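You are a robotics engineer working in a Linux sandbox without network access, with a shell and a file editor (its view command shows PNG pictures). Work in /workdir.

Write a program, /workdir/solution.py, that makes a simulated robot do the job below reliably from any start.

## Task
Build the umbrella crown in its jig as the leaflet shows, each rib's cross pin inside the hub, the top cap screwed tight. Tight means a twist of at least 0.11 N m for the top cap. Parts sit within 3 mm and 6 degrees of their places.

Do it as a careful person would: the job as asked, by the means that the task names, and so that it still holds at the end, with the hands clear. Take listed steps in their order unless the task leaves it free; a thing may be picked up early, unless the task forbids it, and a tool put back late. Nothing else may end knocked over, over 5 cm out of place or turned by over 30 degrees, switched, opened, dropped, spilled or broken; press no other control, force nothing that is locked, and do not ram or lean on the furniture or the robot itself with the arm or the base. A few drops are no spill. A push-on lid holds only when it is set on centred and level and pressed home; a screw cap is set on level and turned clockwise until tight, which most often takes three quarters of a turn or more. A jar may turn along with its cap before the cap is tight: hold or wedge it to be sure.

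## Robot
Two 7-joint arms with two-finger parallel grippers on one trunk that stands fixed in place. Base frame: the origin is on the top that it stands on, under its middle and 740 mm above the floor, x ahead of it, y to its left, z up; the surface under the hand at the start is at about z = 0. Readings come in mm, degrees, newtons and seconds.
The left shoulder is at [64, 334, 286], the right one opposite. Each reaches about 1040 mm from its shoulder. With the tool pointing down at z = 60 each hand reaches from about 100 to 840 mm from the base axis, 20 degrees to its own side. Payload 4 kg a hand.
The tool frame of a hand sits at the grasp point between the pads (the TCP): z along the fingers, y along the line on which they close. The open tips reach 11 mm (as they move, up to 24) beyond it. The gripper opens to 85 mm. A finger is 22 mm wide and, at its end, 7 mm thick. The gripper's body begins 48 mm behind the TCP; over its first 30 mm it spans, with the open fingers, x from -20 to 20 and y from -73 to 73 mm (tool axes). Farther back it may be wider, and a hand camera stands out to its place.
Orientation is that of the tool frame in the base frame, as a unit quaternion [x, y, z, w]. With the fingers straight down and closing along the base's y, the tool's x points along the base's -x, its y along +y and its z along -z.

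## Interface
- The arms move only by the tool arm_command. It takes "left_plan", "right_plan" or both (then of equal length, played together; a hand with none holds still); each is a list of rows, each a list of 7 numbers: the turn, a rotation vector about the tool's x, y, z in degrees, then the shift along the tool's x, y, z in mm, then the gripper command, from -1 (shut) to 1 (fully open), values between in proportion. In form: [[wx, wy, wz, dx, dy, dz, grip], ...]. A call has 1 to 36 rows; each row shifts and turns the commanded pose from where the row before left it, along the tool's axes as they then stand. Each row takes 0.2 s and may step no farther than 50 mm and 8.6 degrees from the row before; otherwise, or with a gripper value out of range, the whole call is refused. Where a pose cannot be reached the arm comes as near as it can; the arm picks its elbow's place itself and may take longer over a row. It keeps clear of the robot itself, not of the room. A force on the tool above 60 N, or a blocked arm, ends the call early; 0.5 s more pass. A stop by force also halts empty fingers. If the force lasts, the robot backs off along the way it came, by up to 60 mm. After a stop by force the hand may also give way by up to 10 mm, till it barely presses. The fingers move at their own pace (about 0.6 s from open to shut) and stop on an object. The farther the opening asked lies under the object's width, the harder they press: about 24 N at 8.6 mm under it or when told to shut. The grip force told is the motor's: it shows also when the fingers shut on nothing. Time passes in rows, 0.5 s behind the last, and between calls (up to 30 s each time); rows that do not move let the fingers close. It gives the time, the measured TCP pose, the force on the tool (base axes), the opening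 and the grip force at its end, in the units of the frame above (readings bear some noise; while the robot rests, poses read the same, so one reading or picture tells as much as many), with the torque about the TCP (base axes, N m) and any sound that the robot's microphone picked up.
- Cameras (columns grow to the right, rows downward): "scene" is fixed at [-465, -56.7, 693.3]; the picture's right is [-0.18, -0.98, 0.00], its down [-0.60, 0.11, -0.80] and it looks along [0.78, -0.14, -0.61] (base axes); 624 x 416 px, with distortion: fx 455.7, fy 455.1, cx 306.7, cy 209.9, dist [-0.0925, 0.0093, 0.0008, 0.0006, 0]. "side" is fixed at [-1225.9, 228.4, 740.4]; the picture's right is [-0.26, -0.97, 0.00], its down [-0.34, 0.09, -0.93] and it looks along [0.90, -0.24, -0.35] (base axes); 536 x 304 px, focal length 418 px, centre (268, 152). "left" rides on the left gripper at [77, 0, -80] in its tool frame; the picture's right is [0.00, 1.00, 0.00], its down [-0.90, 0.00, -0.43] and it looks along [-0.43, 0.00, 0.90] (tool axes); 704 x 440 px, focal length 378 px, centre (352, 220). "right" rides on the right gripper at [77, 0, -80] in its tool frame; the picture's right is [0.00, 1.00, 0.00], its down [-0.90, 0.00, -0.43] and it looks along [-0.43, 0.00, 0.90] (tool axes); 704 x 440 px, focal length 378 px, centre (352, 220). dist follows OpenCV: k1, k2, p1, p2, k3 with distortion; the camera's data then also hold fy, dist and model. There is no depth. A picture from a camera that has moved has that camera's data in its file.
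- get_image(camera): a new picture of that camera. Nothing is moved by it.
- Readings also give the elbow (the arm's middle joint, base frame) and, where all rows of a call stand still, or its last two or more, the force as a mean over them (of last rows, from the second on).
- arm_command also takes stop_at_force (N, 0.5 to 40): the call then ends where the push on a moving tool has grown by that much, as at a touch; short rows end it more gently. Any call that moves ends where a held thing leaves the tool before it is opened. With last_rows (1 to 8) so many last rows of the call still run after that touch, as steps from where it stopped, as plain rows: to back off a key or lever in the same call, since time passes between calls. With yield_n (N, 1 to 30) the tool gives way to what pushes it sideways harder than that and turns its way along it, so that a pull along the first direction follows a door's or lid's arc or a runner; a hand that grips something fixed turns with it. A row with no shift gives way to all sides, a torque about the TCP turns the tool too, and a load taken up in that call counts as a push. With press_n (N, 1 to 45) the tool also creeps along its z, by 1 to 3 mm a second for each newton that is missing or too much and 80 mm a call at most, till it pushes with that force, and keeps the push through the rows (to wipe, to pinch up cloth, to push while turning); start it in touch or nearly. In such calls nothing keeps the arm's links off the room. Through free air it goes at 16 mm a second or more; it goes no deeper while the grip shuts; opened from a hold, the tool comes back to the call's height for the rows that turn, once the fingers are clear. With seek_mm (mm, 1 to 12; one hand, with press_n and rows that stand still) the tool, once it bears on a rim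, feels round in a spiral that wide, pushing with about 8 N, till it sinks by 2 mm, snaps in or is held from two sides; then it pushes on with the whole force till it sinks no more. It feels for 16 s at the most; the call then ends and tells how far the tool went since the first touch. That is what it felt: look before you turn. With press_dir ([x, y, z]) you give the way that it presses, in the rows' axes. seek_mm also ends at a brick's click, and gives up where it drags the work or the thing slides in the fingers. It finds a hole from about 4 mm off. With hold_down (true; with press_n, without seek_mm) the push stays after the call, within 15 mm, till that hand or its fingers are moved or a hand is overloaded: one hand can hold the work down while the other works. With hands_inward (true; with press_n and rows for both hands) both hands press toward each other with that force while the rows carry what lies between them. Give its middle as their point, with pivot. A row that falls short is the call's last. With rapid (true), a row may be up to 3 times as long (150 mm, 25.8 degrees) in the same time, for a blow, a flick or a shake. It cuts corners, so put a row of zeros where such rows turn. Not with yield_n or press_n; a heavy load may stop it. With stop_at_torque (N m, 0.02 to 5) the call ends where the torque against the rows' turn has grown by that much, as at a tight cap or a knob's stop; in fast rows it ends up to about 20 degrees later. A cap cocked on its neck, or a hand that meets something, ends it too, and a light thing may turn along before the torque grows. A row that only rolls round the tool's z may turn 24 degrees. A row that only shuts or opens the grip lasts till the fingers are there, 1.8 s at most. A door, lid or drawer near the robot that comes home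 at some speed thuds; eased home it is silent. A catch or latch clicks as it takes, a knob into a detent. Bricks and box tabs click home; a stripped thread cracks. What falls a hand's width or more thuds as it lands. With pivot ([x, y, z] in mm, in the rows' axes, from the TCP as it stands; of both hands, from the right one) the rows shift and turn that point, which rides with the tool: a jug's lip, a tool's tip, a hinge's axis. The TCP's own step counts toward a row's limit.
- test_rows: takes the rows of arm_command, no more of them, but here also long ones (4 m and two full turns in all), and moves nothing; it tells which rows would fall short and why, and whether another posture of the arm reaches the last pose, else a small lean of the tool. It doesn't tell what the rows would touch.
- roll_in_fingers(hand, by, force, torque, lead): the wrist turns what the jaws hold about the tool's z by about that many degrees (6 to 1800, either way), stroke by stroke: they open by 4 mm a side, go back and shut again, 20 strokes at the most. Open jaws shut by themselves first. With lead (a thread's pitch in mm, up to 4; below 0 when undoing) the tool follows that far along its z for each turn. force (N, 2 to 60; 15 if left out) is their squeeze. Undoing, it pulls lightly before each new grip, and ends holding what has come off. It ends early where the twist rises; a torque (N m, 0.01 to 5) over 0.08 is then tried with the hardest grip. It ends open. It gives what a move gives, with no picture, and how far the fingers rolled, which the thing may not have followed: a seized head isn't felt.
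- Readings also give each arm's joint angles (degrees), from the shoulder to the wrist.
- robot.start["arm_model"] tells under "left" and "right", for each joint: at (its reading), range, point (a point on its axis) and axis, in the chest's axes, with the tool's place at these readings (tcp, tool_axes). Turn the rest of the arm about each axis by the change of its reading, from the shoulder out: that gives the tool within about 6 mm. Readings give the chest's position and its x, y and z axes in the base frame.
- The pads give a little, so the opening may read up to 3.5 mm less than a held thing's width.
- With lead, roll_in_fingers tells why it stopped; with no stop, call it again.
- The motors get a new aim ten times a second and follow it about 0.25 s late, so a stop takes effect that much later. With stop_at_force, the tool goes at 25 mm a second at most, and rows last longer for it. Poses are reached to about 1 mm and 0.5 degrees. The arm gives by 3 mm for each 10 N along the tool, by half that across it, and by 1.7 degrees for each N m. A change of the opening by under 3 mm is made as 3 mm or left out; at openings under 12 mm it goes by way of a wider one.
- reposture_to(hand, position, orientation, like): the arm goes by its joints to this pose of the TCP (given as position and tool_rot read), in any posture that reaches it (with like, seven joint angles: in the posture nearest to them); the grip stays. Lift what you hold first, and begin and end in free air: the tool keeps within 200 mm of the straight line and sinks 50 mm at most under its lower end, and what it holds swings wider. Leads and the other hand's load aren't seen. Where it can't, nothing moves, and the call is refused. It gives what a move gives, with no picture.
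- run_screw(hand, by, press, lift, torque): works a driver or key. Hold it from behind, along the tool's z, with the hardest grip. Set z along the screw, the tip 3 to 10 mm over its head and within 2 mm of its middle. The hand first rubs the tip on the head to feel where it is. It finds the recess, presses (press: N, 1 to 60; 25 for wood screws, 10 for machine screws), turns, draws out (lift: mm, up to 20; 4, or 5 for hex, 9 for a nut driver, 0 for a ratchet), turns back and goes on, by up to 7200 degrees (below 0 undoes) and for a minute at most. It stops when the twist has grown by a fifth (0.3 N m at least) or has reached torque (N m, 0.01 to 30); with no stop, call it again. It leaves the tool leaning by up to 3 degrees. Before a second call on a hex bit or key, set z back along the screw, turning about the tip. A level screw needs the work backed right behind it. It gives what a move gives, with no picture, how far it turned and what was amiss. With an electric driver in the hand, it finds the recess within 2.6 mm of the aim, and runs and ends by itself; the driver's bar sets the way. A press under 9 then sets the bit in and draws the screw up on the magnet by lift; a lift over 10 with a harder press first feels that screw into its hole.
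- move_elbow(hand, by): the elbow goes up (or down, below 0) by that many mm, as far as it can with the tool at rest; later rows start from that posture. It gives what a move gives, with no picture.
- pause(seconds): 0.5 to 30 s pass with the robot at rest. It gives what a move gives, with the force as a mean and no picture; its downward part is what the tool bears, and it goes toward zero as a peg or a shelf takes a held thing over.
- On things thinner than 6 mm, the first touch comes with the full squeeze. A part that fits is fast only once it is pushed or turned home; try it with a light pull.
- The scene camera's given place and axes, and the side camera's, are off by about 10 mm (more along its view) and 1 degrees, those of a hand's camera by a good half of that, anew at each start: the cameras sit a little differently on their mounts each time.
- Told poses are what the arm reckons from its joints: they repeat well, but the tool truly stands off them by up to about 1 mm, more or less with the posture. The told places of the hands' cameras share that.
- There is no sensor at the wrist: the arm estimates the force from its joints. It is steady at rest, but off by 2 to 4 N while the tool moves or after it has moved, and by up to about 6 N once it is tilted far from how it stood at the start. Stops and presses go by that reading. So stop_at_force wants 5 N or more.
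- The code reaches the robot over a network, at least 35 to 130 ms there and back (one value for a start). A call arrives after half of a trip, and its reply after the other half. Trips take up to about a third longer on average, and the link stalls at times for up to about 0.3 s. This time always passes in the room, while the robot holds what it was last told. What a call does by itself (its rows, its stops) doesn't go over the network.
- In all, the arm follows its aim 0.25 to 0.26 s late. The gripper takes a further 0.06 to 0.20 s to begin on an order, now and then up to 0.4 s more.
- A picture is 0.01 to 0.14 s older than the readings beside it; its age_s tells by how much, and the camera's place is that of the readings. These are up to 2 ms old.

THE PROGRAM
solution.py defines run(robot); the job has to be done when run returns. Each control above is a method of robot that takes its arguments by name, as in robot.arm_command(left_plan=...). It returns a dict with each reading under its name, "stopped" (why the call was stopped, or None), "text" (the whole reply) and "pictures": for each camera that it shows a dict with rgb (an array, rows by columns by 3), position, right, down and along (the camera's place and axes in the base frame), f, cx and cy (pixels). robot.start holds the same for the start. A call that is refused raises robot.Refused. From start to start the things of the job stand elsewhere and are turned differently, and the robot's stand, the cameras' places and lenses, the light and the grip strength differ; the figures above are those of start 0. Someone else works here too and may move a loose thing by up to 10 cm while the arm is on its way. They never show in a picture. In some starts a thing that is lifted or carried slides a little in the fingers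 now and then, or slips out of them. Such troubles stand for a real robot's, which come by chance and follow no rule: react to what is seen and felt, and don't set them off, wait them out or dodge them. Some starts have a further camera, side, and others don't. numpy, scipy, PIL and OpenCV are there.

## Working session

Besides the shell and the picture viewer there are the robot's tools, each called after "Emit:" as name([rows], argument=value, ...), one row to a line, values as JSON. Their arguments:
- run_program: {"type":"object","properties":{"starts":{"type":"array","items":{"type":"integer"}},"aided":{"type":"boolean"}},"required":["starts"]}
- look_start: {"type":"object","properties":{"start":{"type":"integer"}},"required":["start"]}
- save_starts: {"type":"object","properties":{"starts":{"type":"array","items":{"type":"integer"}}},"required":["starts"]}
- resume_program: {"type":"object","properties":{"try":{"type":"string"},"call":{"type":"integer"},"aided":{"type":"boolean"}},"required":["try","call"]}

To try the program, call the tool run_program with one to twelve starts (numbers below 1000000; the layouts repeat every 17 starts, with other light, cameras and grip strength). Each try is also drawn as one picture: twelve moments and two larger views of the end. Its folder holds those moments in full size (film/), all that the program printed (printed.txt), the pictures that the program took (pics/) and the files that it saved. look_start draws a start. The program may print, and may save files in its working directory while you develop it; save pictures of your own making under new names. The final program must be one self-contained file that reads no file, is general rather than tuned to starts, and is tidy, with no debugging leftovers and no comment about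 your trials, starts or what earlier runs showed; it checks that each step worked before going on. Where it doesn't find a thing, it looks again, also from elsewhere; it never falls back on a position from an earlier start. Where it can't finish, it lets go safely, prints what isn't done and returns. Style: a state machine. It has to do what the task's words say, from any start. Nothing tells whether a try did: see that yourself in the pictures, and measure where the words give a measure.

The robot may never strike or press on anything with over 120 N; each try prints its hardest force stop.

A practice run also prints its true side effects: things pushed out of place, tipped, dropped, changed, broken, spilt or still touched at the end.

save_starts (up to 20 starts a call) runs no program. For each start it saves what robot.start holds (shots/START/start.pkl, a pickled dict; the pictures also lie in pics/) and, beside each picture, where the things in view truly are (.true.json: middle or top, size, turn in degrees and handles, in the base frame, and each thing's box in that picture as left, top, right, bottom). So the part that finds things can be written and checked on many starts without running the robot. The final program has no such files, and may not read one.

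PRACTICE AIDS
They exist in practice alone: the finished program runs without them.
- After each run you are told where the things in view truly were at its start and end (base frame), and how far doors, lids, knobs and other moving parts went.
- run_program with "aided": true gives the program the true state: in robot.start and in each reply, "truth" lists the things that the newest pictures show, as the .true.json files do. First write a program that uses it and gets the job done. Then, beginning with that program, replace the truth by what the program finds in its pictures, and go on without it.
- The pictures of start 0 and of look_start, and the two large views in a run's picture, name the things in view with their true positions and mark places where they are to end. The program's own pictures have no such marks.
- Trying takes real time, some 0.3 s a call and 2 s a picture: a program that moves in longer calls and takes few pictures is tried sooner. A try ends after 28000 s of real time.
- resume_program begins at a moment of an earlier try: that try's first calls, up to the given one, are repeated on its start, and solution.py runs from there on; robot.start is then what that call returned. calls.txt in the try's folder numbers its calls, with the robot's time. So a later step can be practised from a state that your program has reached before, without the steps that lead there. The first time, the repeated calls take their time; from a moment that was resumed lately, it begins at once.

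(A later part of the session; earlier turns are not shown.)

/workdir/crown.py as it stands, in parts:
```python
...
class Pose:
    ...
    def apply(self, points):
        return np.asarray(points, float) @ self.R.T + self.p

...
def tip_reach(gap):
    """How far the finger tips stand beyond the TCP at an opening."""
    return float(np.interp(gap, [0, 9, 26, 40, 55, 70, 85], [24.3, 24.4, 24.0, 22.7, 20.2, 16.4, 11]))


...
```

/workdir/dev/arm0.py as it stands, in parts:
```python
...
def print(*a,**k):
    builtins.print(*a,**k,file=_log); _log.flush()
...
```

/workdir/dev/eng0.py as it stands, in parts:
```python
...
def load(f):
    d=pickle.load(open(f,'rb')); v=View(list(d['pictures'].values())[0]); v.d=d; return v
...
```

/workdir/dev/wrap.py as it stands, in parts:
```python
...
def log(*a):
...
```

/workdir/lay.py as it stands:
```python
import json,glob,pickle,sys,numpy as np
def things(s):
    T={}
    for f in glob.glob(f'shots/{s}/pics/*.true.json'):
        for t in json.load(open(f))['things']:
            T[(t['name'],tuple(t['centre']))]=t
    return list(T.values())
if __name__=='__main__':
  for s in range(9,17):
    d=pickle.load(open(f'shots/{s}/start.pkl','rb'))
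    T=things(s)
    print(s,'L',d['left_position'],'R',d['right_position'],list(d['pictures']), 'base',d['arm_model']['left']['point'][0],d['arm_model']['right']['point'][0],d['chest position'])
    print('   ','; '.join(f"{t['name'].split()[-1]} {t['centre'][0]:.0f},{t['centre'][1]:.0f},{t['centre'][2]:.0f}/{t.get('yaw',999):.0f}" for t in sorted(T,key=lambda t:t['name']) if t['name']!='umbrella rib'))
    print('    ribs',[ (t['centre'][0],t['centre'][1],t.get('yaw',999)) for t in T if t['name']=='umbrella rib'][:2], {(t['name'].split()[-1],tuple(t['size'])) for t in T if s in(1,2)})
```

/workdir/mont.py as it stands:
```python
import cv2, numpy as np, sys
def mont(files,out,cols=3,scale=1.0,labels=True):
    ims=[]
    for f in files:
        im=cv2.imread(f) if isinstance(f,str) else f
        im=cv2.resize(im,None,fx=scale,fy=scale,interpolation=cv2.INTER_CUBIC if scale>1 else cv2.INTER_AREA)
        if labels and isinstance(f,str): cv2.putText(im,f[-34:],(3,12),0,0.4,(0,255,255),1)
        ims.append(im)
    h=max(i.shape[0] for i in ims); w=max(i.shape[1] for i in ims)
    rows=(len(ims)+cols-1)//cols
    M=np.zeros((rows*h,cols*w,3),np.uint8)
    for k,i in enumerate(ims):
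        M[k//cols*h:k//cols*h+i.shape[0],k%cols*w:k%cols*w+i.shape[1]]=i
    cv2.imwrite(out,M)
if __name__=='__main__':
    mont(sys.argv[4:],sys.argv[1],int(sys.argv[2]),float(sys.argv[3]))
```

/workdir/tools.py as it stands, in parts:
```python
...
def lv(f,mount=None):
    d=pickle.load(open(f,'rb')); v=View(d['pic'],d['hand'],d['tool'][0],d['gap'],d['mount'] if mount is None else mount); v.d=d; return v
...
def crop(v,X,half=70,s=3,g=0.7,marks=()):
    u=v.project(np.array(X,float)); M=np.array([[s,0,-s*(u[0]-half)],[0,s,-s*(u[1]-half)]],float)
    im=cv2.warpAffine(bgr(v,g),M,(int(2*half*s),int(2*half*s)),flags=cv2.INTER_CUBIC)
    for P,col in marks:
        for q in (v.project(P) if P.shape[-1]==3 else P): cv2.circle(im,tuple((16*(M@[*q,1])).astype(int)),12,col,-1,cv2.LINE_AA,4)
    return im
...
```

```bash
cd /workdir && cat > rl.sh <<'E'
#!/bin/bash
# rl.sh RUNDIR: log without the moves
cut -c1-${2:-200} $1/log.txt | sed 's/array//g; s/stopped in row.*changed by.*/FORCE/' | grep -v '^   \[v\|^   \. \|^PLAN.*None\|^   > \|^PLACE\|^INHAND'
E
chmod +x rl.sh; ./rl.sh runs/033_start370
```

```text
STEP rib 2
CHECK rib [ 0.5  -0.25  0.  ] -0.5 0.08 802
SEARCH [300.  80.   0.] [([277.8, 75.8, 11.9], 0, 0.78, 0.73), ([277.8, 75.9, 11.9], 0, 0.78, 0.72), ([284.7, 63.6, 11.9], 0, 0.65, 0.61), ([331.1, 89.1, 67.8], 90, 0.19, 0.15), ([342.5, 92.7, 67.8], 
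STEP rib 2
RAKE right [273.36  98.99  36.97] [-63.   0.   0.] -110 50 [ 91.  54. -15.  84.  52.  85. -59.] -54.91096043229317
CAL right [1.69 0.98 4.27 0.09 0.58 0.24] [329.84 105.6    0.  ] 30.04501236003769 0.9024380602356765
WAY None
WAY None
WAY [([ 60.,  -2.,   0., 105.,   0.,  77.,  88.]), ([ 92.,  -2.,   0., 105.,   0.,  77., -43.]), ([ 92.,  40., -15.,  75.,  48., 100., -43.])]
PUSHED [-0.06  0.61 -0.37] [-2.7  1.8 -1. ]
SEARCH [246.29  75.83   0.  ] [([307.6, 76.3, 11.9], 0, 0.78, 0.79), ([307.6, 76.3, 11.9], 0, 0.78, 0.79), ([307.1, 77.2, 12.4], 2, 0.76, 0.79), ([324.2, 21.2, 57.8], 56, 0.23, 0.32)] 4
STEP rib 2
RAKE left [313.    50.48  38.67] [-45.96 -38.57   0.  ] -50 50 [ 90.  47.   0.  97.  37.  76. 117.] -36.704514116767776
   SWING REFUSED [-10.  -2.   3.  22.   0. 113.  90.] [242.58  -8.61 160.  ] [ 90.  43.   0.  96.  37.  81. 121.] it found no way there; nothing moved
WAY [([-10., -15.,   0., 112.,   0.,  83.,  90.]), ([ 90., -15.,   0., 112.,   0.,  83., 121.]), ([ 90.,  43.,   0.,  96.,  37.,  81., 121.])]
PUSHED [-0.43 -0.31  0.53] [-1.5  0.6 -1. ]
SEARCH [284.62  57.03   0.  ] [([307.5, 76.4, 11.9], 0, 0.83, 0.72), ([307.5, 76.4, 11.9], 0, 0.83, 0.72), ([307.5, 76.4, 11.9], 0, 0.83, 0.72), ([313.6, 63.7, 11.9], 0, 0.76, 0.67), ([332.1, 86.8, 67
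STEP rib 2
RAKE left [312.86  50.53  38.67] [-45.96 -38.57   0.  ] -50 50 [ 90.  47.   0.  97.  37.  76. 117.] -36.715179094506034
PUSHED [-0.   -0.26  0.43] [-0.6  0.6 -2. ]
SEARCH [284.54  57.1    0.  ] [([307.6, 76.3, 11.9], 0, 0.82, 0.72), ([307.6, 76.3, 11.9], 0, 0.82, 0.72), ([307.6, 76.3, 11.9], 0, 0.82, 0.72), ([332.6, 86.9, 67.8], 90, 0.2, 0.13), ([278.0, 178.5, 3
STEP rib 2
RAKE left [312.93  50.43  38.67] [-45.96 -38.57   0.  ] -50 50 [ 90.  47.   0.  97.  37.  76. 117.] -36.78304215941068
PUSHED [-0.07 -0.47  0.43] [-2.4  0.  -1.4]
SEARCH [284.61  57.01   0.  ] [([307.6, 76.3, 11.9], 0, 0.85, 0.73), ([307.6, 76.4, 11.9], 0, 0.85, 0.73), ([307.6, 76.4, 11.9], 0, 0.85, 0.73), ([307.6, 76.4, 11.9], 0, 0.85, 0.73), ([311.3, 75.7, 57
STEP rib 2
RAKE left [312.98  50.48  38.67] [-45.96 -38.57   0.  ] -50 50 [ 90.  47.   0.  97.  37.  76. 117.] -36.800857970459894
PUSHED [-0.91 -0.02  0.73] [-2.   0.5 -0.6]
SEARCH [284.66  57.07   0.  ] [([307.6, 76.3, 11.9], 0, 0.82, 0.72), ([307.6, 76.3, 11.9], 0, 0.82, 0.73), ([307.6, 76.3, 11.9], 0, 0.82, 0.72), ([306.5, 76.9, 14.7], 16, 0.47, 0.52), ([279.4, 179.1, 
STEP rib 2
RAKE left [312.92  50.41  38.67] [-45.96 -38.57   0.  ] -50 50 [ 90.  47.   0.  97.  37.  76. 117.] -36.794638913734175
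PUSHED [-0.36  0.06  0.13] [-2.6 -1.1 -0.9]
SEARCH [284.61  56.99   0.  ] [([307.6, 76.3, 11.9], 0, 0.84, 0.72), ([307.6, 76.2, 11.9], 0, 0.84, 0.72), ([307.6, 76.2, 11.9], 0, 0.84, 0.72), ([307.6, 76.2, 11.9], 0, 0.84, 0.72), ([277.1, 164.4, 6
STEP rib 2
RAKE left [312.92  50.4   38.67] [-45.96 -38.57   0.  ] -50 50 [ 90.  47.   0.  97.  37.  76. 117.] -36.79893380386973
PUSHED [-0.46 -0.13  0.73] [-2.3  0.4 -1.4]
SEARCH [284.59  56.97   0.  ] [([307.6, 76.4, 11.9], 0, 0.83, 0.72), ([307.6, 76.3, 11.9], 0, 0.83, 0.72), ([307.6, 76.4, 11.9], 0, 0.83, 0.72), ([307.6, 76.3, 11.9], 0, 0.83, 0.72), ([332.8, 87.0, 67
STEP rib 2
RAKE left [312.92  50.49  38.67] [-45.96 -38.57   0.  ] -50 50 [ 90.  47.   0.  97.  37.  76. 117.] -36.76176758876818
PUSHED [-0.65 -0.62  0.73] [-1.6  0.9 -1. ]
SEARCH [284.6   57.07   0.  ] [([307.5, 76.5, 11.9], 0, 0.85, 0.73), ([307.5, 76.5, 11.9], 0, 0.85, 0.73), ([307.5, 76.5, 11.9], 0, 0.85, 0.73), ([307.5, 76.5, 11.9], 0, 0.85, 0.73), ([332.5, 86.7, 67
STEP rib 2
RAKE left [312.84  50.63  38.67] [-45.96 -38.57   0.  ] -50 50 [ 90.  47.   0.  97.  37.  76. 117.] -36.65120973434018
PUSHED [-0.38 -0.47  0.63] [-2.  -0.4 -1.3]
SEARCH [284.52  57.21   0.  ] [([307.5, 76.4, 11.9], 0, 0.84, 0.73), ([307.5, 76.4, 11.9], 0, 0.84, 0.72), ([307.5, 76.5, 11.9], 0, 0.84, 0.72), ([307.5, 76.5, 11.9], 0, 0.84, 0.72), ([301.4, 89.1, 11
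STEP rib 2
RAKE left [312.84  50.59  38.67] [-45.96 -38.57   0.  ] -50 50 [ 90.  47.   0.  97.  37.  76. 117.] -36.685220007639536
PUSHED [-0.07 -0.72  0.33] [-3.  -0.7 -1.5]
SEARCH [284.51  57.16   0.  ] [([307.6, 76.3, 11.9], 0, 0.84, 0.74), ([307.7, 76.2, 11.9], 0, 0.84, 0.74), ([307.7, 76.2, 11.9], 0, 0.84, 0.73), ([304.7, 77.9, 21.9], 16, 0.44, 0.51), ([330.7, 85.8, 6
STEP rib 2
RAKE left [312.98  50.44  38.67] [-45.96 -38.57   0.  ] -50 50 [ 90.  47.   0.  97.  37.  76. 117.] -36.80206621355907
PUSHED [-0.61 -0.68  0.43] [-3.   0.1 -1.4]
SEARCH [284.65  57.02   0.  ] [([307.5, 76.5, 11.9], 0, 0.84, 0.73), ([307.6, 76.3, 11.9], 0, 0.83, 0.72), ([307.5, 76.6, 11.9], 0, 0.84, 0.72), ([309.9, 71.1, 11.9], 0, 0.34, 0.37), ([330.3, 85.8, 67
STEP rib 2
RAKE left [312.86  50.62  38.67] [-45.96 -38.57   0.  ] -50 50 [ 90.  47.   0.  97.  37.  76. 117.] -36.67553310828699
PUSHED [-0.8   0.05  0.53] [-2.7 -0.5 -1.2]
SEARCH [284.55  57.2    0.  ] [([307.5, 76.4, 11.9], 0, 0.85, 0.72), ([307.5, 76.4, 11.9], 0, 0.85, 0.72), ([307.5, 76.3, 11.9], 0, 0.84, 0.72), ([307.5, 76.3, 11.9], 0, 0.84, 0.72), ([336.0, 91.8, 67
STEP rib 2
RAKE left [312.79  50.57  38.67] [-45.96 -38.57   0.  ] -50 50 [ 90.  47.   0.  97.  37.  76. 117.] -36.643644157748064
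PUSHED [-0.63 -0.31  0.53] [-3.   0.1 -1.4]
SEARCH [284.49  57.16   0.  ] [([307.6, 76.2, 11.9], 0, 0.8, 0.71), ([307.6, 76.2, 11.9], 0, 0.8, 0.71), ([307.6, 76.2, 11.9], 0, 0.8, 0.71), ([301.7, 88.7, 11.9], 0, 0.64, 0.59), ([330.1, 85.7, 67.8]
STEP rib 2
RAKE left [312.98  50.36  38.67] [-45.96 -38.57   0.  ] -50 50 [ 90.  47.   0.  97.  37.  76. 117.] -36.83849618074663
PUSHED [-0.72 -0.39 -0.37] [-2.8 -0.7 -2.1]
SEARCH [284.66  56.93   0.  ] [([307.5, 76.4, 11.9], 0, 0.83, 0.72), ([307.5, 76.4, 11.9], 0, 0.83, 0.72), ([307.5, 76.4, 11.9], 0, 0.82, 0.72), ([307.5, 76.4, 11.9], 0, 0.83, 0.72), ([332.0, 86.9, 67
STEP rib 2
RAKE left [312.86  50.5   38.67] [-45.96 -38.57   0.  ] -50 50 [ 90.  47.   0.  97.  37.  76. 117.] -36.70299116357217
PUSHED [ 0.3  -0.04  0.63] [-1.5  1.4 -2.8]
SEARCH [284.55  57.08   0.  ] [([307.5, 76.3, 11.9], 0, 0.82, 0.72), ([307.5, 76.3, 11.9], 0, 0.82, 0.72), ([307.5, 76.3, 11.9], 0, 0.82, 0.72), ([308.3, 75.5, 11.9], 0, 0.34, 0.34), ([280.2, 164.7, 5
STEP rib 2
RAKE left [312.86  50.43  38.67] [-45.96 -38.57   0.  ] -50 50 [ 90.  47.   0.  97.  37.  76. 117.] -36.735498002264045
PUSHED [-0.3  -0.16  0.53] [-1.3  0.6 -1.5]
SEARCH [284.55  57.01   0.  ] [([307.7, 76.2, 11.9], 0, 0.85, 0.73), ([307.7, 76.2, 11.9], 0, 0.85, 0.73), ([307.7, 76.2, 11.9], 0, 0.85, 0.73), ([304.6, 82.8, 11.9], 0, 0.72, 0.65), ([312.7, 72.9, 57
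STEP rib 2
RAKE left [313.06  50.36  38.67] [-45.96 -38.57   0.  ] -50 50 [ 90.  47.   0.  97.  37.  76. 117.] -36.89455247584272
PUSHED [-0.8   0.21  0.13] [-2.3  0.8 -1.1]
SEARCH [284.75  56.94   0.  ] [([307.5, 76.3, 11.9], 0, 0.83, 0.71), ([307.5, 76.3, 11.9], 0, 0.83, 0.71), ([307.5, 76.3, 11.9], 0, 0.83, 0.71), ([307.5, 76.3, 11.9], 0, 0.83, 0.71), ([332.5, 87.0, 67
STEP rib 2
RAKE left [312.8   50.47  38.67] [-45.96 -38.57   0.  ] -50 50 [ 90.  47.   0.  97.  37.  76. 117.] -36.69386716891786
PUSHED [-0.04 -0.01  0.43] [-1.4  1.7 -1.6]
SEARCH [284.48  57.05   0.  ] [([307.5, 76.4, 11.9], 0, 0.82, 0.73), ([307.5, 76.4, 11.9], 0, 0.82, 0.73), ([307.5, 76.4, 11.9], 0, 0.82, 0.73), ([332.9, 86.8, 67.8], 90, 0.2, 0.14), ([277.5, 178.0, 3
STEP rib 2
RAKE left [312.87  50.49  38.67] [-45.96 -38.57   0.  ] -50 50 [ 90.  47.   0.  97.  37.  76. 117.] -36.709702642791996
PUSHED [-0.41 -0.62  0.63] [-1.6 -0.2 -2. ]
SEARCH [284.56  57.07   0.  ] [([307.4, 76.5, 11.9], 0, 0.84, 0.74), ([307.4, 76.5, 11.9], 0, 0.84, 0.74), ([307.4, 76.5, 11.9], 0, 0.84, 0.73), ([307.4, 76.5, 11.9], 0, 0.84, 0.73), ([278.4, 164.9, 6
STEP rib 2
RAKE left [312.68  50.68  38.67] [-45.96 -38.57   0.  ] -50 50 [ 90.  47.   0.  97.  37.  76. 117.] -36.539532555724286
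PUSHED [-0.22 -0.31  0.33] [-2.9  0.4 -2.3]
SEARCH [284.37  57.26   0.  ] [([307.6, 76.2, 11.9], 0, 0.84, 0.71), ([307.6, 76.2, 11.9], 0, 0.84, 0.71), ([307.6, 76.2, 11.9], 0, 0.84, 0.71), ([306.3, 79.0, 11.9], 0, 0.78, 0.67), ([278.5, 165.7, 6
STEP rib 2
RAKE left [312.99  50.38  38.67] [-45.96 -38.57   0.  ] -50 50 [ 90.  47.   0.  97.  37.  76. 117.] -36.83885953915789
PUSHED [-0.33 -0.21  0.23] [-2.5  0.  -2.4]
SEARCH [284.67  56.95   0.  ] [([307.6, 76.2, 11.9], 0, 0.83, 0.73), ([307.6, 76.2, 11.9], 0, 0.83, 0.73), ([307.6, 76.3, 11.9], 0, 0.83, 0.72), ([307.6, 76.1, 11.9], 0, 0.83, 0.72), ([332.2, 87.1, 67
STEP rib 2
RAKE left [312.94  50.35  38.67] [-45.96 -38.57   0.  ] -50 50 [ 90.  47.   0.  97.  37.  76. 117.] -36.80912108469187
PUSHED [-0.38 -0.38  0.63] [-1.4 -0.5 -2.5]
SEARCH [284.62  56.93   0.  ] [([307.6, 76.3, 11.9], 0, 0.85, 0.74), ([307.6, 76.3, 11.9], 0, 0.85, 0.73), ([307.6, 76.3, 11.9], 0, 0.85, 0.73), ([307.6, 76.3, 11.9], 0, 0.84, 0.73), ([276.1, 166.5, 4
STEP rib 2
RAKE left [312.95  50.41  38.67] [-45.96 -38.57   0.  ] -50 50 [ 90.  47.   0.  97.  37.  76. 117.] -36.79133790109373
PUSHED [-0.19 -0.44  0.43] [-2.9 -0.5 -3.1]
SEARCH [284.64  56.99   0.  ] [([307.7, 76.2, 11.9], 0, 0.8, 0.72), ([307.7, 76.2, 11.9], 0, 0.8, 0.72), ([307.7, 76.2, 11.9], 0, 0.8, 0.72), ([307.7, 76.2, 11.9], 0, 0.8, 0.72), ([333.3, 82.3, 55.6],
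STEP rib 2
RAKE left [313.    50.32  38.67] [-45.96 -38.57   0.  ] -50 50 [ 90.  47.   0.  97.  37.  76. 117.] -36.88075241807174
PUSHED [-0.44 -0.36  0.63] [-2.4  0.  -2.8]
SEARCH [284.68  56.9    0.  ] [([307.7, 76.1, 11.9], 0, 0.83, 0.72), ([307.7, 76.1, 11.9], 0, 0.83, 0.72), ([307.7, 76.1, 11.9], 0, 0.83, 0.72), ([307.7, 76.1, 11.9], 0, 0.83, 0.72), ([311.4, 73.4, 61
STEP rib 2
RAKE left [313.03  50.27  38.67] [-45.96 -38.57   0.  ] -50 50 [ 90.  47.   0.  97.  37.  76. 117.] -36.90555679539337
PUSHED [-0.27 -0.1   0.83] [-3.1 -0.2 -2.7]
SEARCH [284.71  56.85   0.  ] [([307.4, 76.5, 11.9], 0, 0.83, 0.72), ([307.4, 76.5, 11.9], 0, 0.83, 0.72), ([307.4, 76.5, 11.9], 0, 0.83, 0.71), ([332.5, 86.7, 67.8], 90, 0.21, 0.13), ([279.5, 165.4, 
STEP rib 2
RAKE left [312.73  50.62  38.67] [-45.96 -38.57   0.  ] -50 50 [ 90.  47.   0.  97.  37.  76. 117.] -36.60053234242178
PUSHED [-0.17 -0.46  0.63] [-2.5  0.5 -1.8]
SEARCH [284.42  57.21   0.  ] [([307.4, 76.3, 11.9], 0, 0.83, 0.71), ([307.4, 76.3, 11.9], 0, 0.83, 0.71), ([307.4, 76.2, 11.9], 0, 0.83, 0.71), ([307.4, 76.2, 11.9], 0, 0.83, 0.71), ([276.0, 168.6, 4
STEP rib 2
RAKE left [312.76  50.43  38.67] [-45.96 -38.57   0.  ] -50 50 [ 90.  47.   0.  97.  37.  76. 117.] -36.679836354310716
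PUSHED [-0.5  -0.36  0.43] [-2.1 -0.6 -1.5]
SEARCH [284.43  57.     0.  ] [([307.6, 76.2, 11.9], 0, 0.84, 0.74), ([307.6, 76.2, 11.9], 0, 0.84, 0.73), ([307.6, 76.2, 11.9], 0, 0.84, 0.73), ([316.1, 65.0, 57.8], 56, 0.3, 0.25), ([279.4, 179.1, 3
STEP rib 2
RAKE left [312.92  50.36  38.67] [-45.96 -38.57   0.  ] -50 50 [ 90.  47.   0.  97.  37.  76. 117.] -36.80375250786358
PUSHED [-0.16  0.01  0.53] [-1.6 -0.5 -1.7]
SEARCH [284.61  56.94   0.  ] [([307.6, 76.3, 11.9], 0, 0.84, 0.73), ([307.6, 76.3, 11.9], 0, 0.83, 0.73), ([307.6, 76.3, 11.9], 0, 0.83, 0.73), ([307.5, 76.5, 11.9], 0, 0.83, 0.72), ([332.1, 87.0, 67
STEP rib 2
RAKE left [312.95  50.4   38.67] [-45.96 -38.57   0.  ] -50 50 [ 90.  47.   0.  97.  37.  76. 117.] -36.7969443457668
PUSHED [-0.59 -0.84  0.73] [-1.7 -0.1 -1.5]
SEARCH [284.63  56.98   0.  ] [([307.7, 76.3, 11.9], 0, 0.82, 0.71), ([307.7, 76.3, 11.9], 0, 0.82, 0.71), ([307.6, 76.3, 11.9], 0, 0.82, 0.71), ([307.6, 76.3, 11.9], 0, 0.82, 0.71), ([332.6, 86.7, 67
STEP rib 2
RAKE left [312.99  50.43  38.67] [-45.96 -38.57   0.  ] -50 50 [ 90.  47.   0.  97.  37.  76. 117.] -36.82644490987416
PUSHED [-0.63 -0.46 -0.27] [-2.3  0.5 -1.2]
SEARCH [284.67  57.01   0.  ] [([307.6, 76.3, 11.9], 0, 0.85, 0.74), ([307.6, 76.2, 11.9], 0, 0.85, 0.73), ([307.7, 76.1, 11.9], 0, 0.84, 0.74), ([312.3, 66.5, 11.9], 0, 0.68, 0.69), ([279.1, 178.8, 3
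STEP rib 2
RAKE left [312.95  50.42  38.67] [-45.96 -38.57   0.  ] -50 50 [ 90.  47.   0.  97.  37.  76. 117.] -36.798545151373766
PUSHED [-0.49  0.05  0.03] [-2.   0.9 -2. ]
SEARCH [284.63  56.99   0.  ] [([307.3, 76.4, 11.9], 0, 0.84, 0.72), ([307.4, 76.4, 11.9], 0, 0.84, 0.72), ([307.3, 76.4, 11.9], 0, 0.84, 0.72), ([332.7, 86.6, 67.8], 90, 0.18, 0.13), ([277.1, 178.2, 
STEP rib 2
RAKE left [312.69  50.54  38.67] [-45.96 -38.57   0.  ] -50 50 [ 90.  47.   0.  97.  37.  76. 117.] -36.604350160073636
PUSHED [ 0.27 -0.07  0.43] [-1.5  1.7  0. ]
SEARCH [284.37  57.11   0.  ] [([307.5, 76.3, 11.9], 0, 0.83, 0.72), ([307.5, 76.2, 11.9], 0, 0.84, 0.72), ([307.5, 76.3, 11.9], 0, 0.84, 0.72), ([329.9, 86.0, 67.8], 90, 0.18, 0.12), ([277.7, 178.0, 
STEP rib 2
RAKE left [312.86  50.41  38.67] [-45.96 -38.57   0.  ] -50 50 [ 90.  47.   0.  97.  37.  76. 117.] -36.73600407295626
PUSHED [-0.4  -0.24  0.73] [-1.7  1.  -1.7]
SEARCH [284.55  56.99   0.  ] [([307.6, 76.1, 11.9], 0, 0.83, 0.73), ([307.6, 76.1, 11.9], 0, 0.83, 0.73), ([307.6, 76.1, 11.9], 0, 0.83, 0.73), ([332.3, 86.6, 67.8], 90, 0.19, 0.13), ([279.1, 178.9, 
STEP rib 2
RAKE left [312.98  50.26  38.67] [-45.96 -38.57   0.  ] -50 50 [ 90.  47.   0.  97.  37.  76. 117.] -36.87787120476911
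PUSHED [-0.51  0.1   0.53] [-2.2 -0.4 -0.9]
SEARCH [284.65  56.84   0.  ] [([307.5, 76.3, 11.9], 0, 0.81, 0.72), ([307.5, 76.4, 11.9], 0, 0.81, 0.71), ([307.6, 76.3, 11.9], 0, 0.81, 0.7), ([307.6, 76.3, 11.9], 0, 0.81, 0.7), ([332.1, 87.5, 67.8
STEP rib 2
RAKE left [312.88  50.46  38.67] [-45.96 -38.57   0.  ] -50 50 [ 90.  47.   0.  97.  37.  76. 117.] -36.75730512821855
PUSHED [-0.22 -0.79  0.63] [-1.  -0.8 -1.1]
SEARCH [284.56  57.04   0.  ] [([307.5, 76.4, 11.9], 0, 0.84, 0.73), ([307.5, 76.4, 11.9], 0, 0.84, 0.72), ([315.0, 60.7, 11.9], 0, 0.65, 0.69), ([306.9, 74.0, 15.2], 90, 0.34, 0.59), ([331.7, 86.9, 6
STEP rib 2
RAKE left [312.86  50.56  38.67] [-45.96 -38.57   0.  ] -50 50 [ 90.  47.   0.  97.  37.  76. 117.] -36.6843714643003
PUSHED [-0.1  -0.4   0.53] [-2.8 -0.8 -1.4]
SEARCH [284.54  57.14   0.  ] [([307.4, 76.6, 11.9], 0, 0.8, 0.72), ([307.4, 76.6, 11.9], 0, 0.8, 0.71), ([307.4, 76.6, 11.9], 0, 0.8, 0.72), ([307.4, 76.6, 11.9], 0, 0.8, 0.71), ([276.0, 168.2, 48.6]
STEP rib 2
RAKE left [312.79  50.7   38.67] [-45.96 -38.57   0.  ] -50 50 [ 90.  47.   0.  97.  37.  76. 117.] -36.61045935927482
PUSHED [-0.22 -0.13  0.53] [-2.6  0.9 -1.6]
SEARCH [284.46  57.27   0.  ] [([307.5, 76.3, 11.9], 0, 0.82, 0.72), ([307.5, 76.3, 11.9], 0, 0.82, 0.72), ([307.5, 76.3, 11.9], 0, 0.82, 0.72), ([332.5, 86.5, 67.8], 90, 0.2, 0.13), ([276.9, 182.1, 6
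STEP rib 2
RAKE left [312.87  50.46  38.67] [-45.96 -38.57   0.  ] -50 50 [ 90.  47.   0.  97.  37.  76. 117.] -36.73408668210386
PUSHED [-0.31 -0.19  0.33] [-3.  -0.4 -1.1]
SEARCH [284.56  57.04   0.  ] [([307.6, 76.5, 11.9], 0, 0.81, 0.72), ([307.6, 76.5, 11.9], 0, 0.81, 0.72), ([306.6, 75.8, 13.1], 89, 0.43, 0.63), ([315.3, 62.3, 11.9], 0, 0.44, 0.61), ([317.8, 66.8, 5
STEP rib 2
RAKE left [312.95  50.61  38.67] [-45.96 -38.57   0.  ] -50 50 [ 90.  47.   0.  97.  37.  76. 117.] -36.748523738807556
PUSHED [-0.09 -0.24  0.63] [-2.2 -1.7 -2. ]
SEARCH [284.63  57.19   0.  ] [([307.5, 76.5, 11.9], 0, 0.84, 0.73), ([307.5, 76.5, 11.9], 0, 0.84, 0.73), ([307.5, 76.5, 11.9], 0, 0.84, 0.73), ([307.5, 76.5, 11.9], 0, 0.84, 0.73), ([332.1, 86.9, 67
```

```bash
cd /workdir && sed 's/array//g' runs/033_start370/log.txt | cut -c1-170 | awk '/^RAKE/{n++} n>=1&&n<=2' | grep -v "^WAY\|^PLAN" | head -70; ls runs/033_start370/pics | head -20; cat tools.py | head -40
```

```text
RAKE right [273.36  98.99  36.97] [-63.   0.   0.] -110 50 [ 91.  54. -15.  84.  52.  85. -59.] -54.91096043229317
   . l t454.4 aim [370.83 401.95 790.68] y103 t47 err [-0.53  0.15  0.32] F[-1.8  1.3  0.8] g85.2 q[-10  -2   3  22   0 113  90]  
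   . l t455.4 aim [370.83 401.95 790.68] y103 t47 err [ 0.37  0.05 -0.08] F[-2.   1.1  0.7] g85.2 q[-10  -2   3  22   0 113  90]  
   . r t458.9 aim [330.11 105.1  185.  ] y148 t0 err [-0.01  0.3  -0.2 ] F[1.6 0.6 0.6] g85.2 q[ 58  33   0  84   0  63 -89]  
   . r t459.9 aim [330.11 105.1  185.  ] y148 t0 err [-0.11  0.3  -0.3 ] F[ 1.3  0.9 -0.2] g85.2 q[ 58  33   0  84   0  63 -89]  
   . r t461.1 aim [330.11 105.1  185.  ] y148 t0 err [-0.11  0.3  -0.4 ] F[1.2 1.  0. ] g85.2 q[ 58  33   0  84   0  63 -89]  
   [v004] right [330.  105.4 184.6]
   . r t470.9 aim [330.11 105.1  185.  ] y-32 t0 err [-0.11 -0.4  -0.2 ] F[-0.1  0.7  0.6] g85.2 q[57 33 -2 84  1 63 89]  
   . r t471.9 aim [330.11 105.1  185.  ] y-32 t0 err [-0.11 -0.3  -0.1 ] F[-0.2  0.7  0.6] g85.2 q[57 33 -2 84  1 63 89]  
   [v005] right [330.  104.8 184.9]
   . r t473.4 aim [289.39  77.41 185.  ] y-32 t0 err [-0.09 -0.41  0.3 ] F[ 0.3  2.4 -0.4] g85.2 q[59 28 -3 93  2 59 86]  
   [v006] right [289.3  77.  185.3]
   . r t475.1 aim [336.84 153.88 185.  ] y-32 t0 err [-0.14  0.22 -0.2 ] F[ 0.7 -0.4  0.6] g85.2 q[60 39 -1 73  1 68 87]  
   [v007] right [336.7 154.1 184.8]
CAL right [1.69 0.98 4.27 0.09 0.58 0.24] [329.84 105.6    0.  ] 30.04501236003769 0.9024380602356765
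   . r t485.1 aim [336.84 153.88 285.  ] y-32 t0 err [-0.44 -0.18 -0.1 ] F[-0.1  1.  -1.8] g0.0 q[59 35 -2 61  1 83 87]  
   . r t487.9 aim [205.97 -77.76 326.14] y-33 t0 err [0.13 0.16 0.06] F[ 1.5  1.3 -1.1] g0.0 q[ 56  -2  -3 105   0  77  88]  
   . r t495.2 aim [ 49.88 -38.77 326.14] y-131 t0 err [ 0.32 -0.23 -0.04] F[ 1.6  1.7 -0.5] g0.0 q[ 82  -2  -9 105   0  77 -42]  
   . r t498.4 aim [186.97 130.43 285.  ] y-110 t50 err [ 0.13  0.47 -0.1 ] F[-2.   1.  -0.4] g0.0 q[ 92  40 -14  75  48  99 -42]  
   . r t500.6 aim [186.97 130.43 114.11] y-110 t50 err [ 0.33 -0.33  0.09] F[-2.9  0.5 -1.5] g0.0 q[ 93  53 -12  84  50  83 -58]  
   . r t506.4 aim [273.36  98.99  36.97] y-110 t50 err [0.24 0.11 0.13] F[-2.3  1.  -0.7] g0.0 q[ 86  58  -9  92  58  70 -64]  
   . r t510.2 aim [210.36  98.99  36.97] y-110 t50 err [-0.06  0.61 -0.37] F[-2.7  1.8 -1. ] g0.0 q[ 91  59 -11  91  54  74 -67]  
PUSHED [-0.06  0.61 -0.37] [-2.7  1.8 -1. ]
   . r t512.4 aim [123.97 130.43 114.11] y-110 t50 err [-0.47  1.07 -0.11] F[-2.6  2.4 -2.4] g0.0 q[ 99  55 -14  80  47  88 -61]  
   > search call 236
   . r t515.2 aim [123.97 130.43 360.  ] y-110 t50 err [ 0.03  0.07 -0.3 ] F[-2.7  1.  -2.6] g85.2 q[ 99  38 -14  64  47 112 -38]  
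   . r t520.7 aim [271.21  68.6  360.  ] y110 t0 err [ 0.29 -0.   -0.2 ] F[ 0.1  0.6 -0.1] g85.2 q[  62   19    0   74    0   88 -132]  
   . r t522.7 aim [271.21  68.6  210.  ] y110 t0 err [-0.01 -0.6   0.3 ] F[ 0.7  0.6 -0.3] g85.2 q[  62   24    0   94    0   62 -132]  
   [v008] right [271.2  68.  210.3]
   . r t527.9 aim [218.16  65.4  210.  ] y-160 t0 err [ 0.04 -0.5  -0.2 ] F[-1.2  1.2 -0.8] g85.2 q[ 68  22   0  99   0  60 -48]  
   . r t528.9 aim [218.16  65.4  210.  ] y-160 t0 err [-0.06 -0.4  -0.2 ] F[-1.2  1.3 -0.9] g85.2 q[ 68  22   0  99   0  60 -48]  
   [v009] right [218.1  65.  209.8]
   . r t534.6 aim [256.72  47.7  210.  ] y-70 t0 err [-0.22 -0.1  -0.1 ] F[0.9 2.3 0.1] g85.2 q[61 22 -2 99  1 60 47]  
   . r t535.6 aim [256.72  47.7  210.  ] y-70 t0 err [-0.22 -0.1  -0.1 ] F[ 0.9  2.4 -0.1] g85.2 q[61 22 -2 99  1 60 47]  
   [v010] right [256.5  47.6 209.9]
   . r t541.0 aim [274.41  86.27 210.  ] y20 t0 err [0.39 0.43 0.  ] F[ 0.7  1.7 -1.1] g85.2 q[ 60  27  -3  90   2  63 136]  
   . r t542.0 aim [274.41  86.27 210.  ] y20 t0 err [0.29 0.43 0.1 ] F[ 0.7  1.6 -1. ] g85.2 q[ 60  27  -3  90   2  63 136]  
   [v011] right [274.7  86.7 210.1]
SEARCH [246.29  75.83   0.  ] [([307.6, 76.3, 11.9], 0, 0.78, 0.79), ([307.6, 76.3, 11.9], 0, 0.78, 0.79), ([307.1, 77.2, 12.4], 2, 0.76, 0.79), ([324.2, 21.2, 57.8], 56,
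   > choose call 249
STEP rib 2
   > rake call 249
RAKE left [313.    50.48  38.67] [-45.96 -38.57   0.  ] -50 50 [ 90.  47.   0.  97.  37.  76. 117.] -36.704514116767776
   . r t572.8 aim [274.78 -94.02 790.67] y-43 t47 err [0.12 0.12 0.23] F[ 0.4  0.2 -0.9] g85.2 q[ 50  -2   2  22   1 113  90]  
   . r t573.8 aim [274.78 -94.02 790.67] y-43 t47 err [0.22 0.32 0.03] F[ 0.4  0.3 -0.9] g85.2 q[ 50  -2   2  22   1 113  90]  
   SWING REFUSED [-10.  -2.   3.  22.   0. 113.  90.] [242.58  -8.61 160.  ] [ 90.  43.   0.  96.  37.  81. 121.] it found no way there; nothing moved
   . l t578.8 aim [260.36 362.86 344.42] y100 t0 err [-0.26  0.14 -0.32] F[ 1.  -0.2  0.6] g85.2 q[ -8 -15   1 112   0  83  89]  
   . l t583.8 aim [ 59.59 126.73 344.42] y-31 t0 err [ 0.81 -0.33 -0.12] F[ 0.6 -0.6 -0.2] g85.2 q[ 87 -15  -2 112   0  83 122]  
   . l t587.1 aim [242.58  -8.61 160.  ] y-50 t50 err [ 0.22  0.01 -0.3 ] F[-1.6 -0.5 -0.7] g85.2 q[ 91  42   2  96  36  80 122]  
   . l t588.5 aim [242.58  -8.61 115.81] y-50 t50 err [-0.18  0.31 -0.61] F[-1.6  0.1 -1. ] g0.0 q[ 90  47   1  97  37  76 118]  
   . l t594.2 aim [313.    50.48  38.67] y-50 t50 err [ 0.1   0.22 -0.27] F[-2.8 -0.1 -0.4] g0.0 q[ 84  54   5 108  46  58 111]  
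   . l t598.0 aim [267.03  11.91  38.67] y-50 t50 err [-0.43 -0.31  0.53] F[-1.5  0.6 -1. ] g0.0 q[ 88  55   2 101  41  65 112]  
PUSHED [-0.43 -0.31  0.53] [-1.5  0.6 -1. ]
   . l t600.2 aim [196.61 -47.18 115.81] y-50 t50 err [-0.71 -0.42  0.39] F[-2.  -0.5 -3.2] g0.0 q[ 94  51  -1  88  34  83 117]  
   > search call 259
   . l t601.5 aim [196.61 -47.18 210.  ] y-50 t50 err [ 0.39 -0.02  0.3 ] F[-2.7 -1.8 -1.7] g85.2 q[ 94  42  -1  86  34  92 124]  
   . l t615.4 aim [281.73  27.17 210.  ] y-96 t0 err [-0.63  0.03  0.2 ] F[ 0.7 -0.6  0.2] g85.2 q[  56   15    2  108    0   57 -137]  
   . l t616.4 aim [281.73  27.17 210.  ] y-96 t0 err [-0.63  0.13  0.2 ] F[ 0.6 -0.6  0.2] g85.2 q[  56   15    2  108    0   57 -137]  
   [v012] left [281.1  27.3 210.2]
   . l t621.9 aim [254.76  59.92 210.  ] y174 t0 err [ 0.14 -0.42 -0.3 ] F[ 0.3 -0.9  0.6] g85.2 q[ 52  10  -2 115   0  55 -49]  
   . l t622.9 aim [254.76  59.92 210.  ] y174 t0 err [ 0.14 -0.42 -0.3 ] F[ 0.5 -1.   0.9] g85.2 q[ 52  10  -2 115   0  55 -49]  
   [v013] left [254.9  59.5 209.7]
   . l t628.6 aim [287.52  86.89 210.  ] y84 t0 err [-0.32  0.21 -0.4 ] F[0.9 0.  0.5] g85.2 q[ 45  10  -2 115   1  55  48]  
   . l t629.6 aim [287.52  86.89 210.  ] y84 t0 err [-0.32  0.21 -0.3 ] F[0.8 0.  0.4] g85.2 q[ 45  10  -2 115   1  55  48]  
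   [v014] left [287.2  87.1 209.7]
   . l t635.1 aim [314.49  54.14 210.  ] y-6 t0 err [0.01 0.16 0.2 ] F[ 0.  -0.8  0.5] g85.2 q[ 46  16  -2 108   0  57 138]  
   . l t636.1 aim [314.49  54.14 210.  ] y-6 t0 err [0.01 0.16 0.3 ] F[ 0.2 -0.7  0.6] g85.2 q[ 46  16  -1 108   0  57 138]  
   [v015] left [314.5  54.3 210.3]
SEARCH [284.62  57.03   0.  ] [([307.5, 76.4, 11.9], 0, 0.83, 0.72), ([307.5, 76.4, 11.9], 0, 0.83, 0.72), ([307.5, 76.4, 11.9], 0, 0.83, 0.72), ([313.6, 63.7, 11.9], 0, 
   > choose call 272
1001_left.json
1001_left.png
1004_left.json
1004_left.png
1007_left.json
1007_left.png
235_left.json
235_left.png
238_left.json
238_left.png
242_left.json
242_left.png
245_left.json
245_left.png
248_left.json
248_left.png
255_right.json
255_right.png
258_right.json
258_right.png
import pickle,glob,sys,importlib,cv2,numpy as np
from crown import *
from mont import mont
np.set_printoptions(precision=2,suppress=True,linewidth=180)
def lv(f,mount=None):
    d=pickle.load(open(f,'rb')); v=View(d['pic'],d['hand'],d['tool'][0],d['gap'],d['mount'] if mount is None else mount); v.d=d; return v
def bgr(v,g=1): return (255*(v.rgb[:,:,::-1]/255)**g).astype(np.uint8)
def lastrun(s): return sorted(glob.glob(f'runs/*_start{s}'))[-1]
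def lo(f,mount,gap=85):
    """old-format pickle"""
    p=list(pickle.load(open(f,'rb'))['pictures'].values())[0]
    return View(p,'left',gap,mount)
def crop(v,X,half=70,s=3,g=0.7,marks=()):
    u=v.project(np.array(X,float)); M=np.array([[s,0,-s*(u[0]-half)],[0,s,-s*(u[1]-half)]],float)
    im=cv2.warpAffine(bgr(v,g),M,(int(2*half*s),int(2*half*s)),flags=cv2.INTER_CUBIC)
    for P,col in marks:
        for q in (v.project(P) if P.shape[-1]==3 else P): cv2.circle(im,tuple((16*(M@[*q,1])).astype(int)),12,col,-1,cv2.LINE_AA,4)
    return im
def draw(v,shape,pose,half=60,s=3,g=0.7,screen=None,at=None):
    P=pose.apply(visible_edges(v,shape,pose,screen)[0])
    return crop(v,P.mean(0) if at is None else at,half,s,g,[(P,(0,255,0))])
def pfit(views,make,q0,starts,free,names,reaches=(4,3,2,1.5,1.5),spread=(3,3,0,0,0,0),own=False):
    """fit shape params q (make(q)->shape with constant point count via fixed sampling is not needed: uses nearest-edge re-association)"""
    from scipy.optimize import least_squares
    from scipy.spatial import cKDTree
    q=np.array(q0,float); poses=list(starts)
    for reach in reaches:
        sh=make(q)
        poses=[fit([v],sh,p,spread,reaches=(reach,reach)).pose for v,p in zip(views,poses)]
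        ms=[match_edges(v,sh,p,reach) for v,p in zip(views,poses)]
        def res(x):
            qq=q.copy(); qq[free]+=x[:len(free)]; s2=make(qq); out=[]
            for i,((v,pts,found,across,w),p) in enumerate(zip(ms,poses)):
                P,T,_=s2.outline(p.local(v.camera.p)); j=cKDTree(P).query(pts)[1]
                Q=P[j]+T[j]*((pts-P[j])*T[j]).sum(1)[:,None]
                d=x[len(free)+2*i:len(free)+2*i+2]
                out.append(((v.project(p.apply(Q)+[*d,0])-found)*across).sum(1)*np.sqrt(w))
            return np.concatenate(out+[0.3*x])
        r=least_squares(res,np.zeros(len(free)+2*len(views)),loss='cauchy',f_scale=max(.35,reach/4),diff_step=None,x_scale=1,max_nfev=8,jac=lambda x:np.stack([(res(x+0.02*e)-res(x-0.02*e))/0.04 for e in np.eye(len(x))],1))
        q[free]+=r.x[:len(free)]
```

```bash
cd /workdir && python3 - <<'E'
from tools import *
ims=[]
for i in (3,4,5,7,11,15):
    v=lv(f'runs/033_start370/v{i:03d}.pkl')
    ims.append(crop(v,[295,78,14],110,2,0.7,[(np.array([[277.8,75.9,18.]]),(0,255,0)),(np.array([[307.5,76.4,18.]]),(0,0,255))]))
cv2.imwrite('v/a.png',np.vstack([np.hstack(ims[:3]),np.hstack(ims[3:])]))
E
```

```text
(no output)
```

View /workdir/v/a.png

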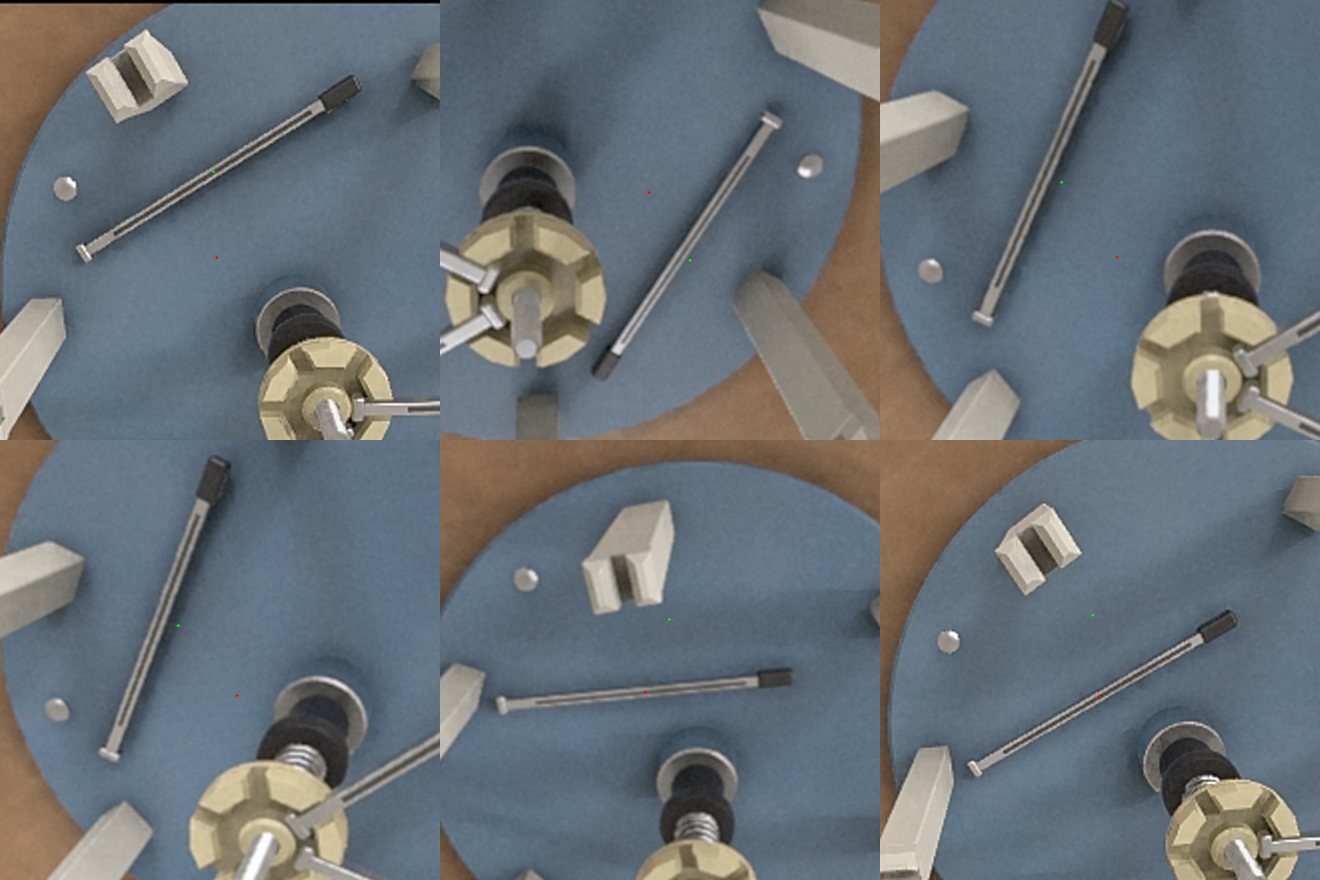

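```bash
cd /workdir && sed -n 1,110p src/b_view.py; python3 - <<'E'
from tools import *
v=lv('runs/032_start370/v010.pkl'); print(v.gap)
import glob
for f in sorted(glob.glob('runs/032_start370/v*.pkl')):
    d=pickle.load(open(f,'rb')); print(f[-8:],d['gap'],end=' ')
E
```

```text
# ---------------------------------------------------------------- pictures and edge fitting

CAMERA = Pose([77, 0, -79.6], [[0, -0.9026, -0.4305], [1, 0, 0], [0, -0.4305, 0.9026]])


def tip_reach(gap):
    """How far the finger tips stand beyond the TCP at an opening."""
    return float(np.interp(gap, [0, 9, 26, 40, 55, 70, 85], [24.3, 24.4, 24.0, 22.7, 20.2, 16.4, 11]))


def behind_box(points, eye, low, high):
    """Which points an axis-aligned box hides from the eye."""
    way = eye - points
    way = np.where(np.abs(way) < 1e-9, 1e-9, way)
    a, b = (np.asarray(low) - points) / way, (np.asarray(high) - points) / way
    enter, leave = np.minimum(a, b).max(-1), np.maximum(a, b).min(-1)
    return (leave > np.maximum(enter, 0)) & (enter < 1)


def behind_drum(points, eye, radius, bottom, top):
    """Which points a cylinder on the z axis hides from the eye."""
    way = eye - points
    rise = np.where(np.abs(way[:, 2]) < 1e-9, 1e-9, way[:, 2])
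    a, b = (bottom - points[:, 2]) / rise, (top - points[:, 2]) / rise
    first, last = np.maximum(np.minimum(a, b), 0), np.minimum(np.maximum(a, b), 1)
    nearest = -(points[:, :2] * way[:, :2]).sum(1) / (norm(way[:, :2]) ** 2 + 1e-9)
    t = np.clip(nearest, first, np.maximum(first, last))
    return (last > first) & (norm(points[:, :2] + t[:, None] * way[:, :2]) < radius)


class View:
    """One picture of a hand camera, with the places of the camera and of the fingers."""

    def __init__(self, picture, hand, tcp, gap, mount):
        self.hand, self.gap = hand, gap
        self.rgb = picture["rgb"].astype(np.float32)
        self.focal, self.centre = picture["f"], vec(picture["cx"], picture["cy"])
        u, _, vt = np.linalg.svd(np.stack([picture[k] for k in ("right", "down", "along")], 1))
        self.tool = Pose(tcp, u @ vt @ CAMERA.R.T)
        self.set_mount(mount)

    def set_mount(self, mount):
        """Corrects the told camera pose by how the camera truly sits on its mount."""
        self.camera = self.tool @ CAMERA @ Pose(mount[:3], turn(mount[3:]))

    def project(self, points):
        q = self.camera.local(points)
        return self.centre + self.focal * q[..., :2] / np.maximum(q[..., 2:], 1.0)

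    def on_level(self, pixels, z):
        """The points at height z that these pixels show."""
        d = (np.asarray(pixels, float) - self.centre) / self.focal
        rays = np.concatenate([d, np.ones_like(d[..., :1])], -1) @ self.camera.R.T
        return self.camera.p + rays * (z - self.camera.p[2]) / np.minimum(rays[..., 2:], -1e-3)

    def sees(self, points, border=5):
        """Which points lie in the picture and not behind a finger."""
        size = vec(*self.rgb.shape[1::-1])
        pixels = self.project(points)
        seen = ((pixels > border) & (pixels < size - 1 - border)).all(-1)
        seen &= self.camera.local(points)[..., 2] > 30
        local, eye = self.tool.local(points), self.tool.local(self.camera.p)
        tip, inner = tip_reach(self.gap), self.gap / 2
        for side in (vec(1, 1, 1), vec(1, -1, 1)):
            for low, high in (([-12, inner + 0.3, tip - 40], [12, inner + 9, tip + 1]),
                              ([-9, inner + 8, tip - 40], [9, inner + 16, tip - 3]),
                              ([-21, inner - 2, -70], [21, inner + 50, tip - 36])):
                seen &= ~behind_box(local * side, eye * side, low, high)
        return seen

    def sample(self, pixels, image=None):
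        image = self.rgb if image is None else image
        flat = np.asarray(pixels, np.float32).reshape(-1, 2)
        grid = np.pad(flat, ((0, -len(flat) % 1024), (0, 0))).reshape(-1, 1024, 2)
        out = cv2.remap(image, grid, None, cv2.INTER_LINEAR, borderMode=cv2.BORDER_REPLICATE)
        return out.reshape(grid.shape[0] * 1024, -1)[:len(flat)].reshape(*np.shape(pixels)[:-1], -1)

    def normals(self, points, tangents):
        """Pixels of edge points, and the edges' normals there (to the inside of an outline)."""
        pixels = self.project(points)
        along = unit(self.project(points + 0.1 * tangents) - pixels)
        return pixels, np.stack([along[:, 1], -along[:, 0]], 1)

    @cached_property
    def slopes(self):
        """Colour change per pixel along columns and along rows."""
        soft = cv2.GaussianBlur(self.rgb, (0, 0), 1.0)
        return [cv2.Sobel(soft, cv2.CV_32F, i, 1 - i, scale=1 / 8) for i in (1, 0)]

    @cached_property
    def clear(self):
        """1 at the pixels that no finger covers."""
        height, width = self.rgb.shape[:2]
        pixels = np.stack(np.meshgrid(np.arange(2, width, 4), np.arange(2, height, 4)), -1)
        rays = np.dstack([(pixels - self.centre) / self.focal, np.ones(pixels.shape[:2])])
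        seen = self.sees(self.camera.apply(300 * rays), 0).astype(np.float32)
        return cv2.resize(cv2.erode(seen, np.ones((3, 3))), (width, height))

    @cached_property
    def tints(self):
        """Each pixel's log brightness, redness and blueness against the bench round it."""
        red, green, blue = cv2.split(np.log(cv2.GaussianBlur(self.rgb, (0, 0), 0.7) + 4))
        tints = np.dstack([green, red - green, blue - green])
        wood = (green > 3.6) & (np.abs(red - green - 0.28) < 0.2) & (np.abs(blue - green + 0.3) < 0.2)
        usual = np.median(tints[wood], 0) if wood.sum() > 2000 else vec(4.5, 0.26, -0.29)
        sums = cv2.resize(np.dstack([tints - usual, green * 0 + 1]) * wood[..., None], None,
                          fx=1 / 8, fy=1 / 8, interpolation=cv2.INTER_AREA)
        sums = cv2.resize(cv2.GaussianBlur(sums, (0, 0), 5), green.shape[::-1])
        return (tints - usual - sums[..., :3] / (sums[..., 3:] + 0.05)).astype(np.float32)

15.1
v000.pkl 85.2 v001.pkl 85.2 v002.pkl 85.2 v003.pkl 85.2 v004.pkl 85.2 v005.pkl 85.2 v006.pkl 85.2 v007.pkl 85.2 v008.pkl 15.1 v009.pkl 15.1 v010.pkl 15.1 v011.pkl 3.6 v012.pkl 3.6 v013.pkl 14.8 
```

```bash
cd /workdir && python3 - <<'E'
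from tools import *
v=lv('runs/032_start370/v012.pkl'); g=v.gap; tip=tip_reach(g)
P=np.array([(x,s*(g/2+y),tip-z) for x in (11,) for s in (1,-1) for y in (0,7) for z in (0,10,20,30)])
Q=np.array([(x,s*(g/2+y),tip-z) for x in (7,) for s in (1,-1) for y in (14,) for z in (4,10,20,30)])
im=crop(v,v.tool.apply([10,0,5]),110,5,0.5,[(v.tool.apply(P),(0,255,0)),(v.tool.apply(Q),(0,0,255))])
cv2.imwrite('v/a.png',im)
E
```

```text
(no output)
```

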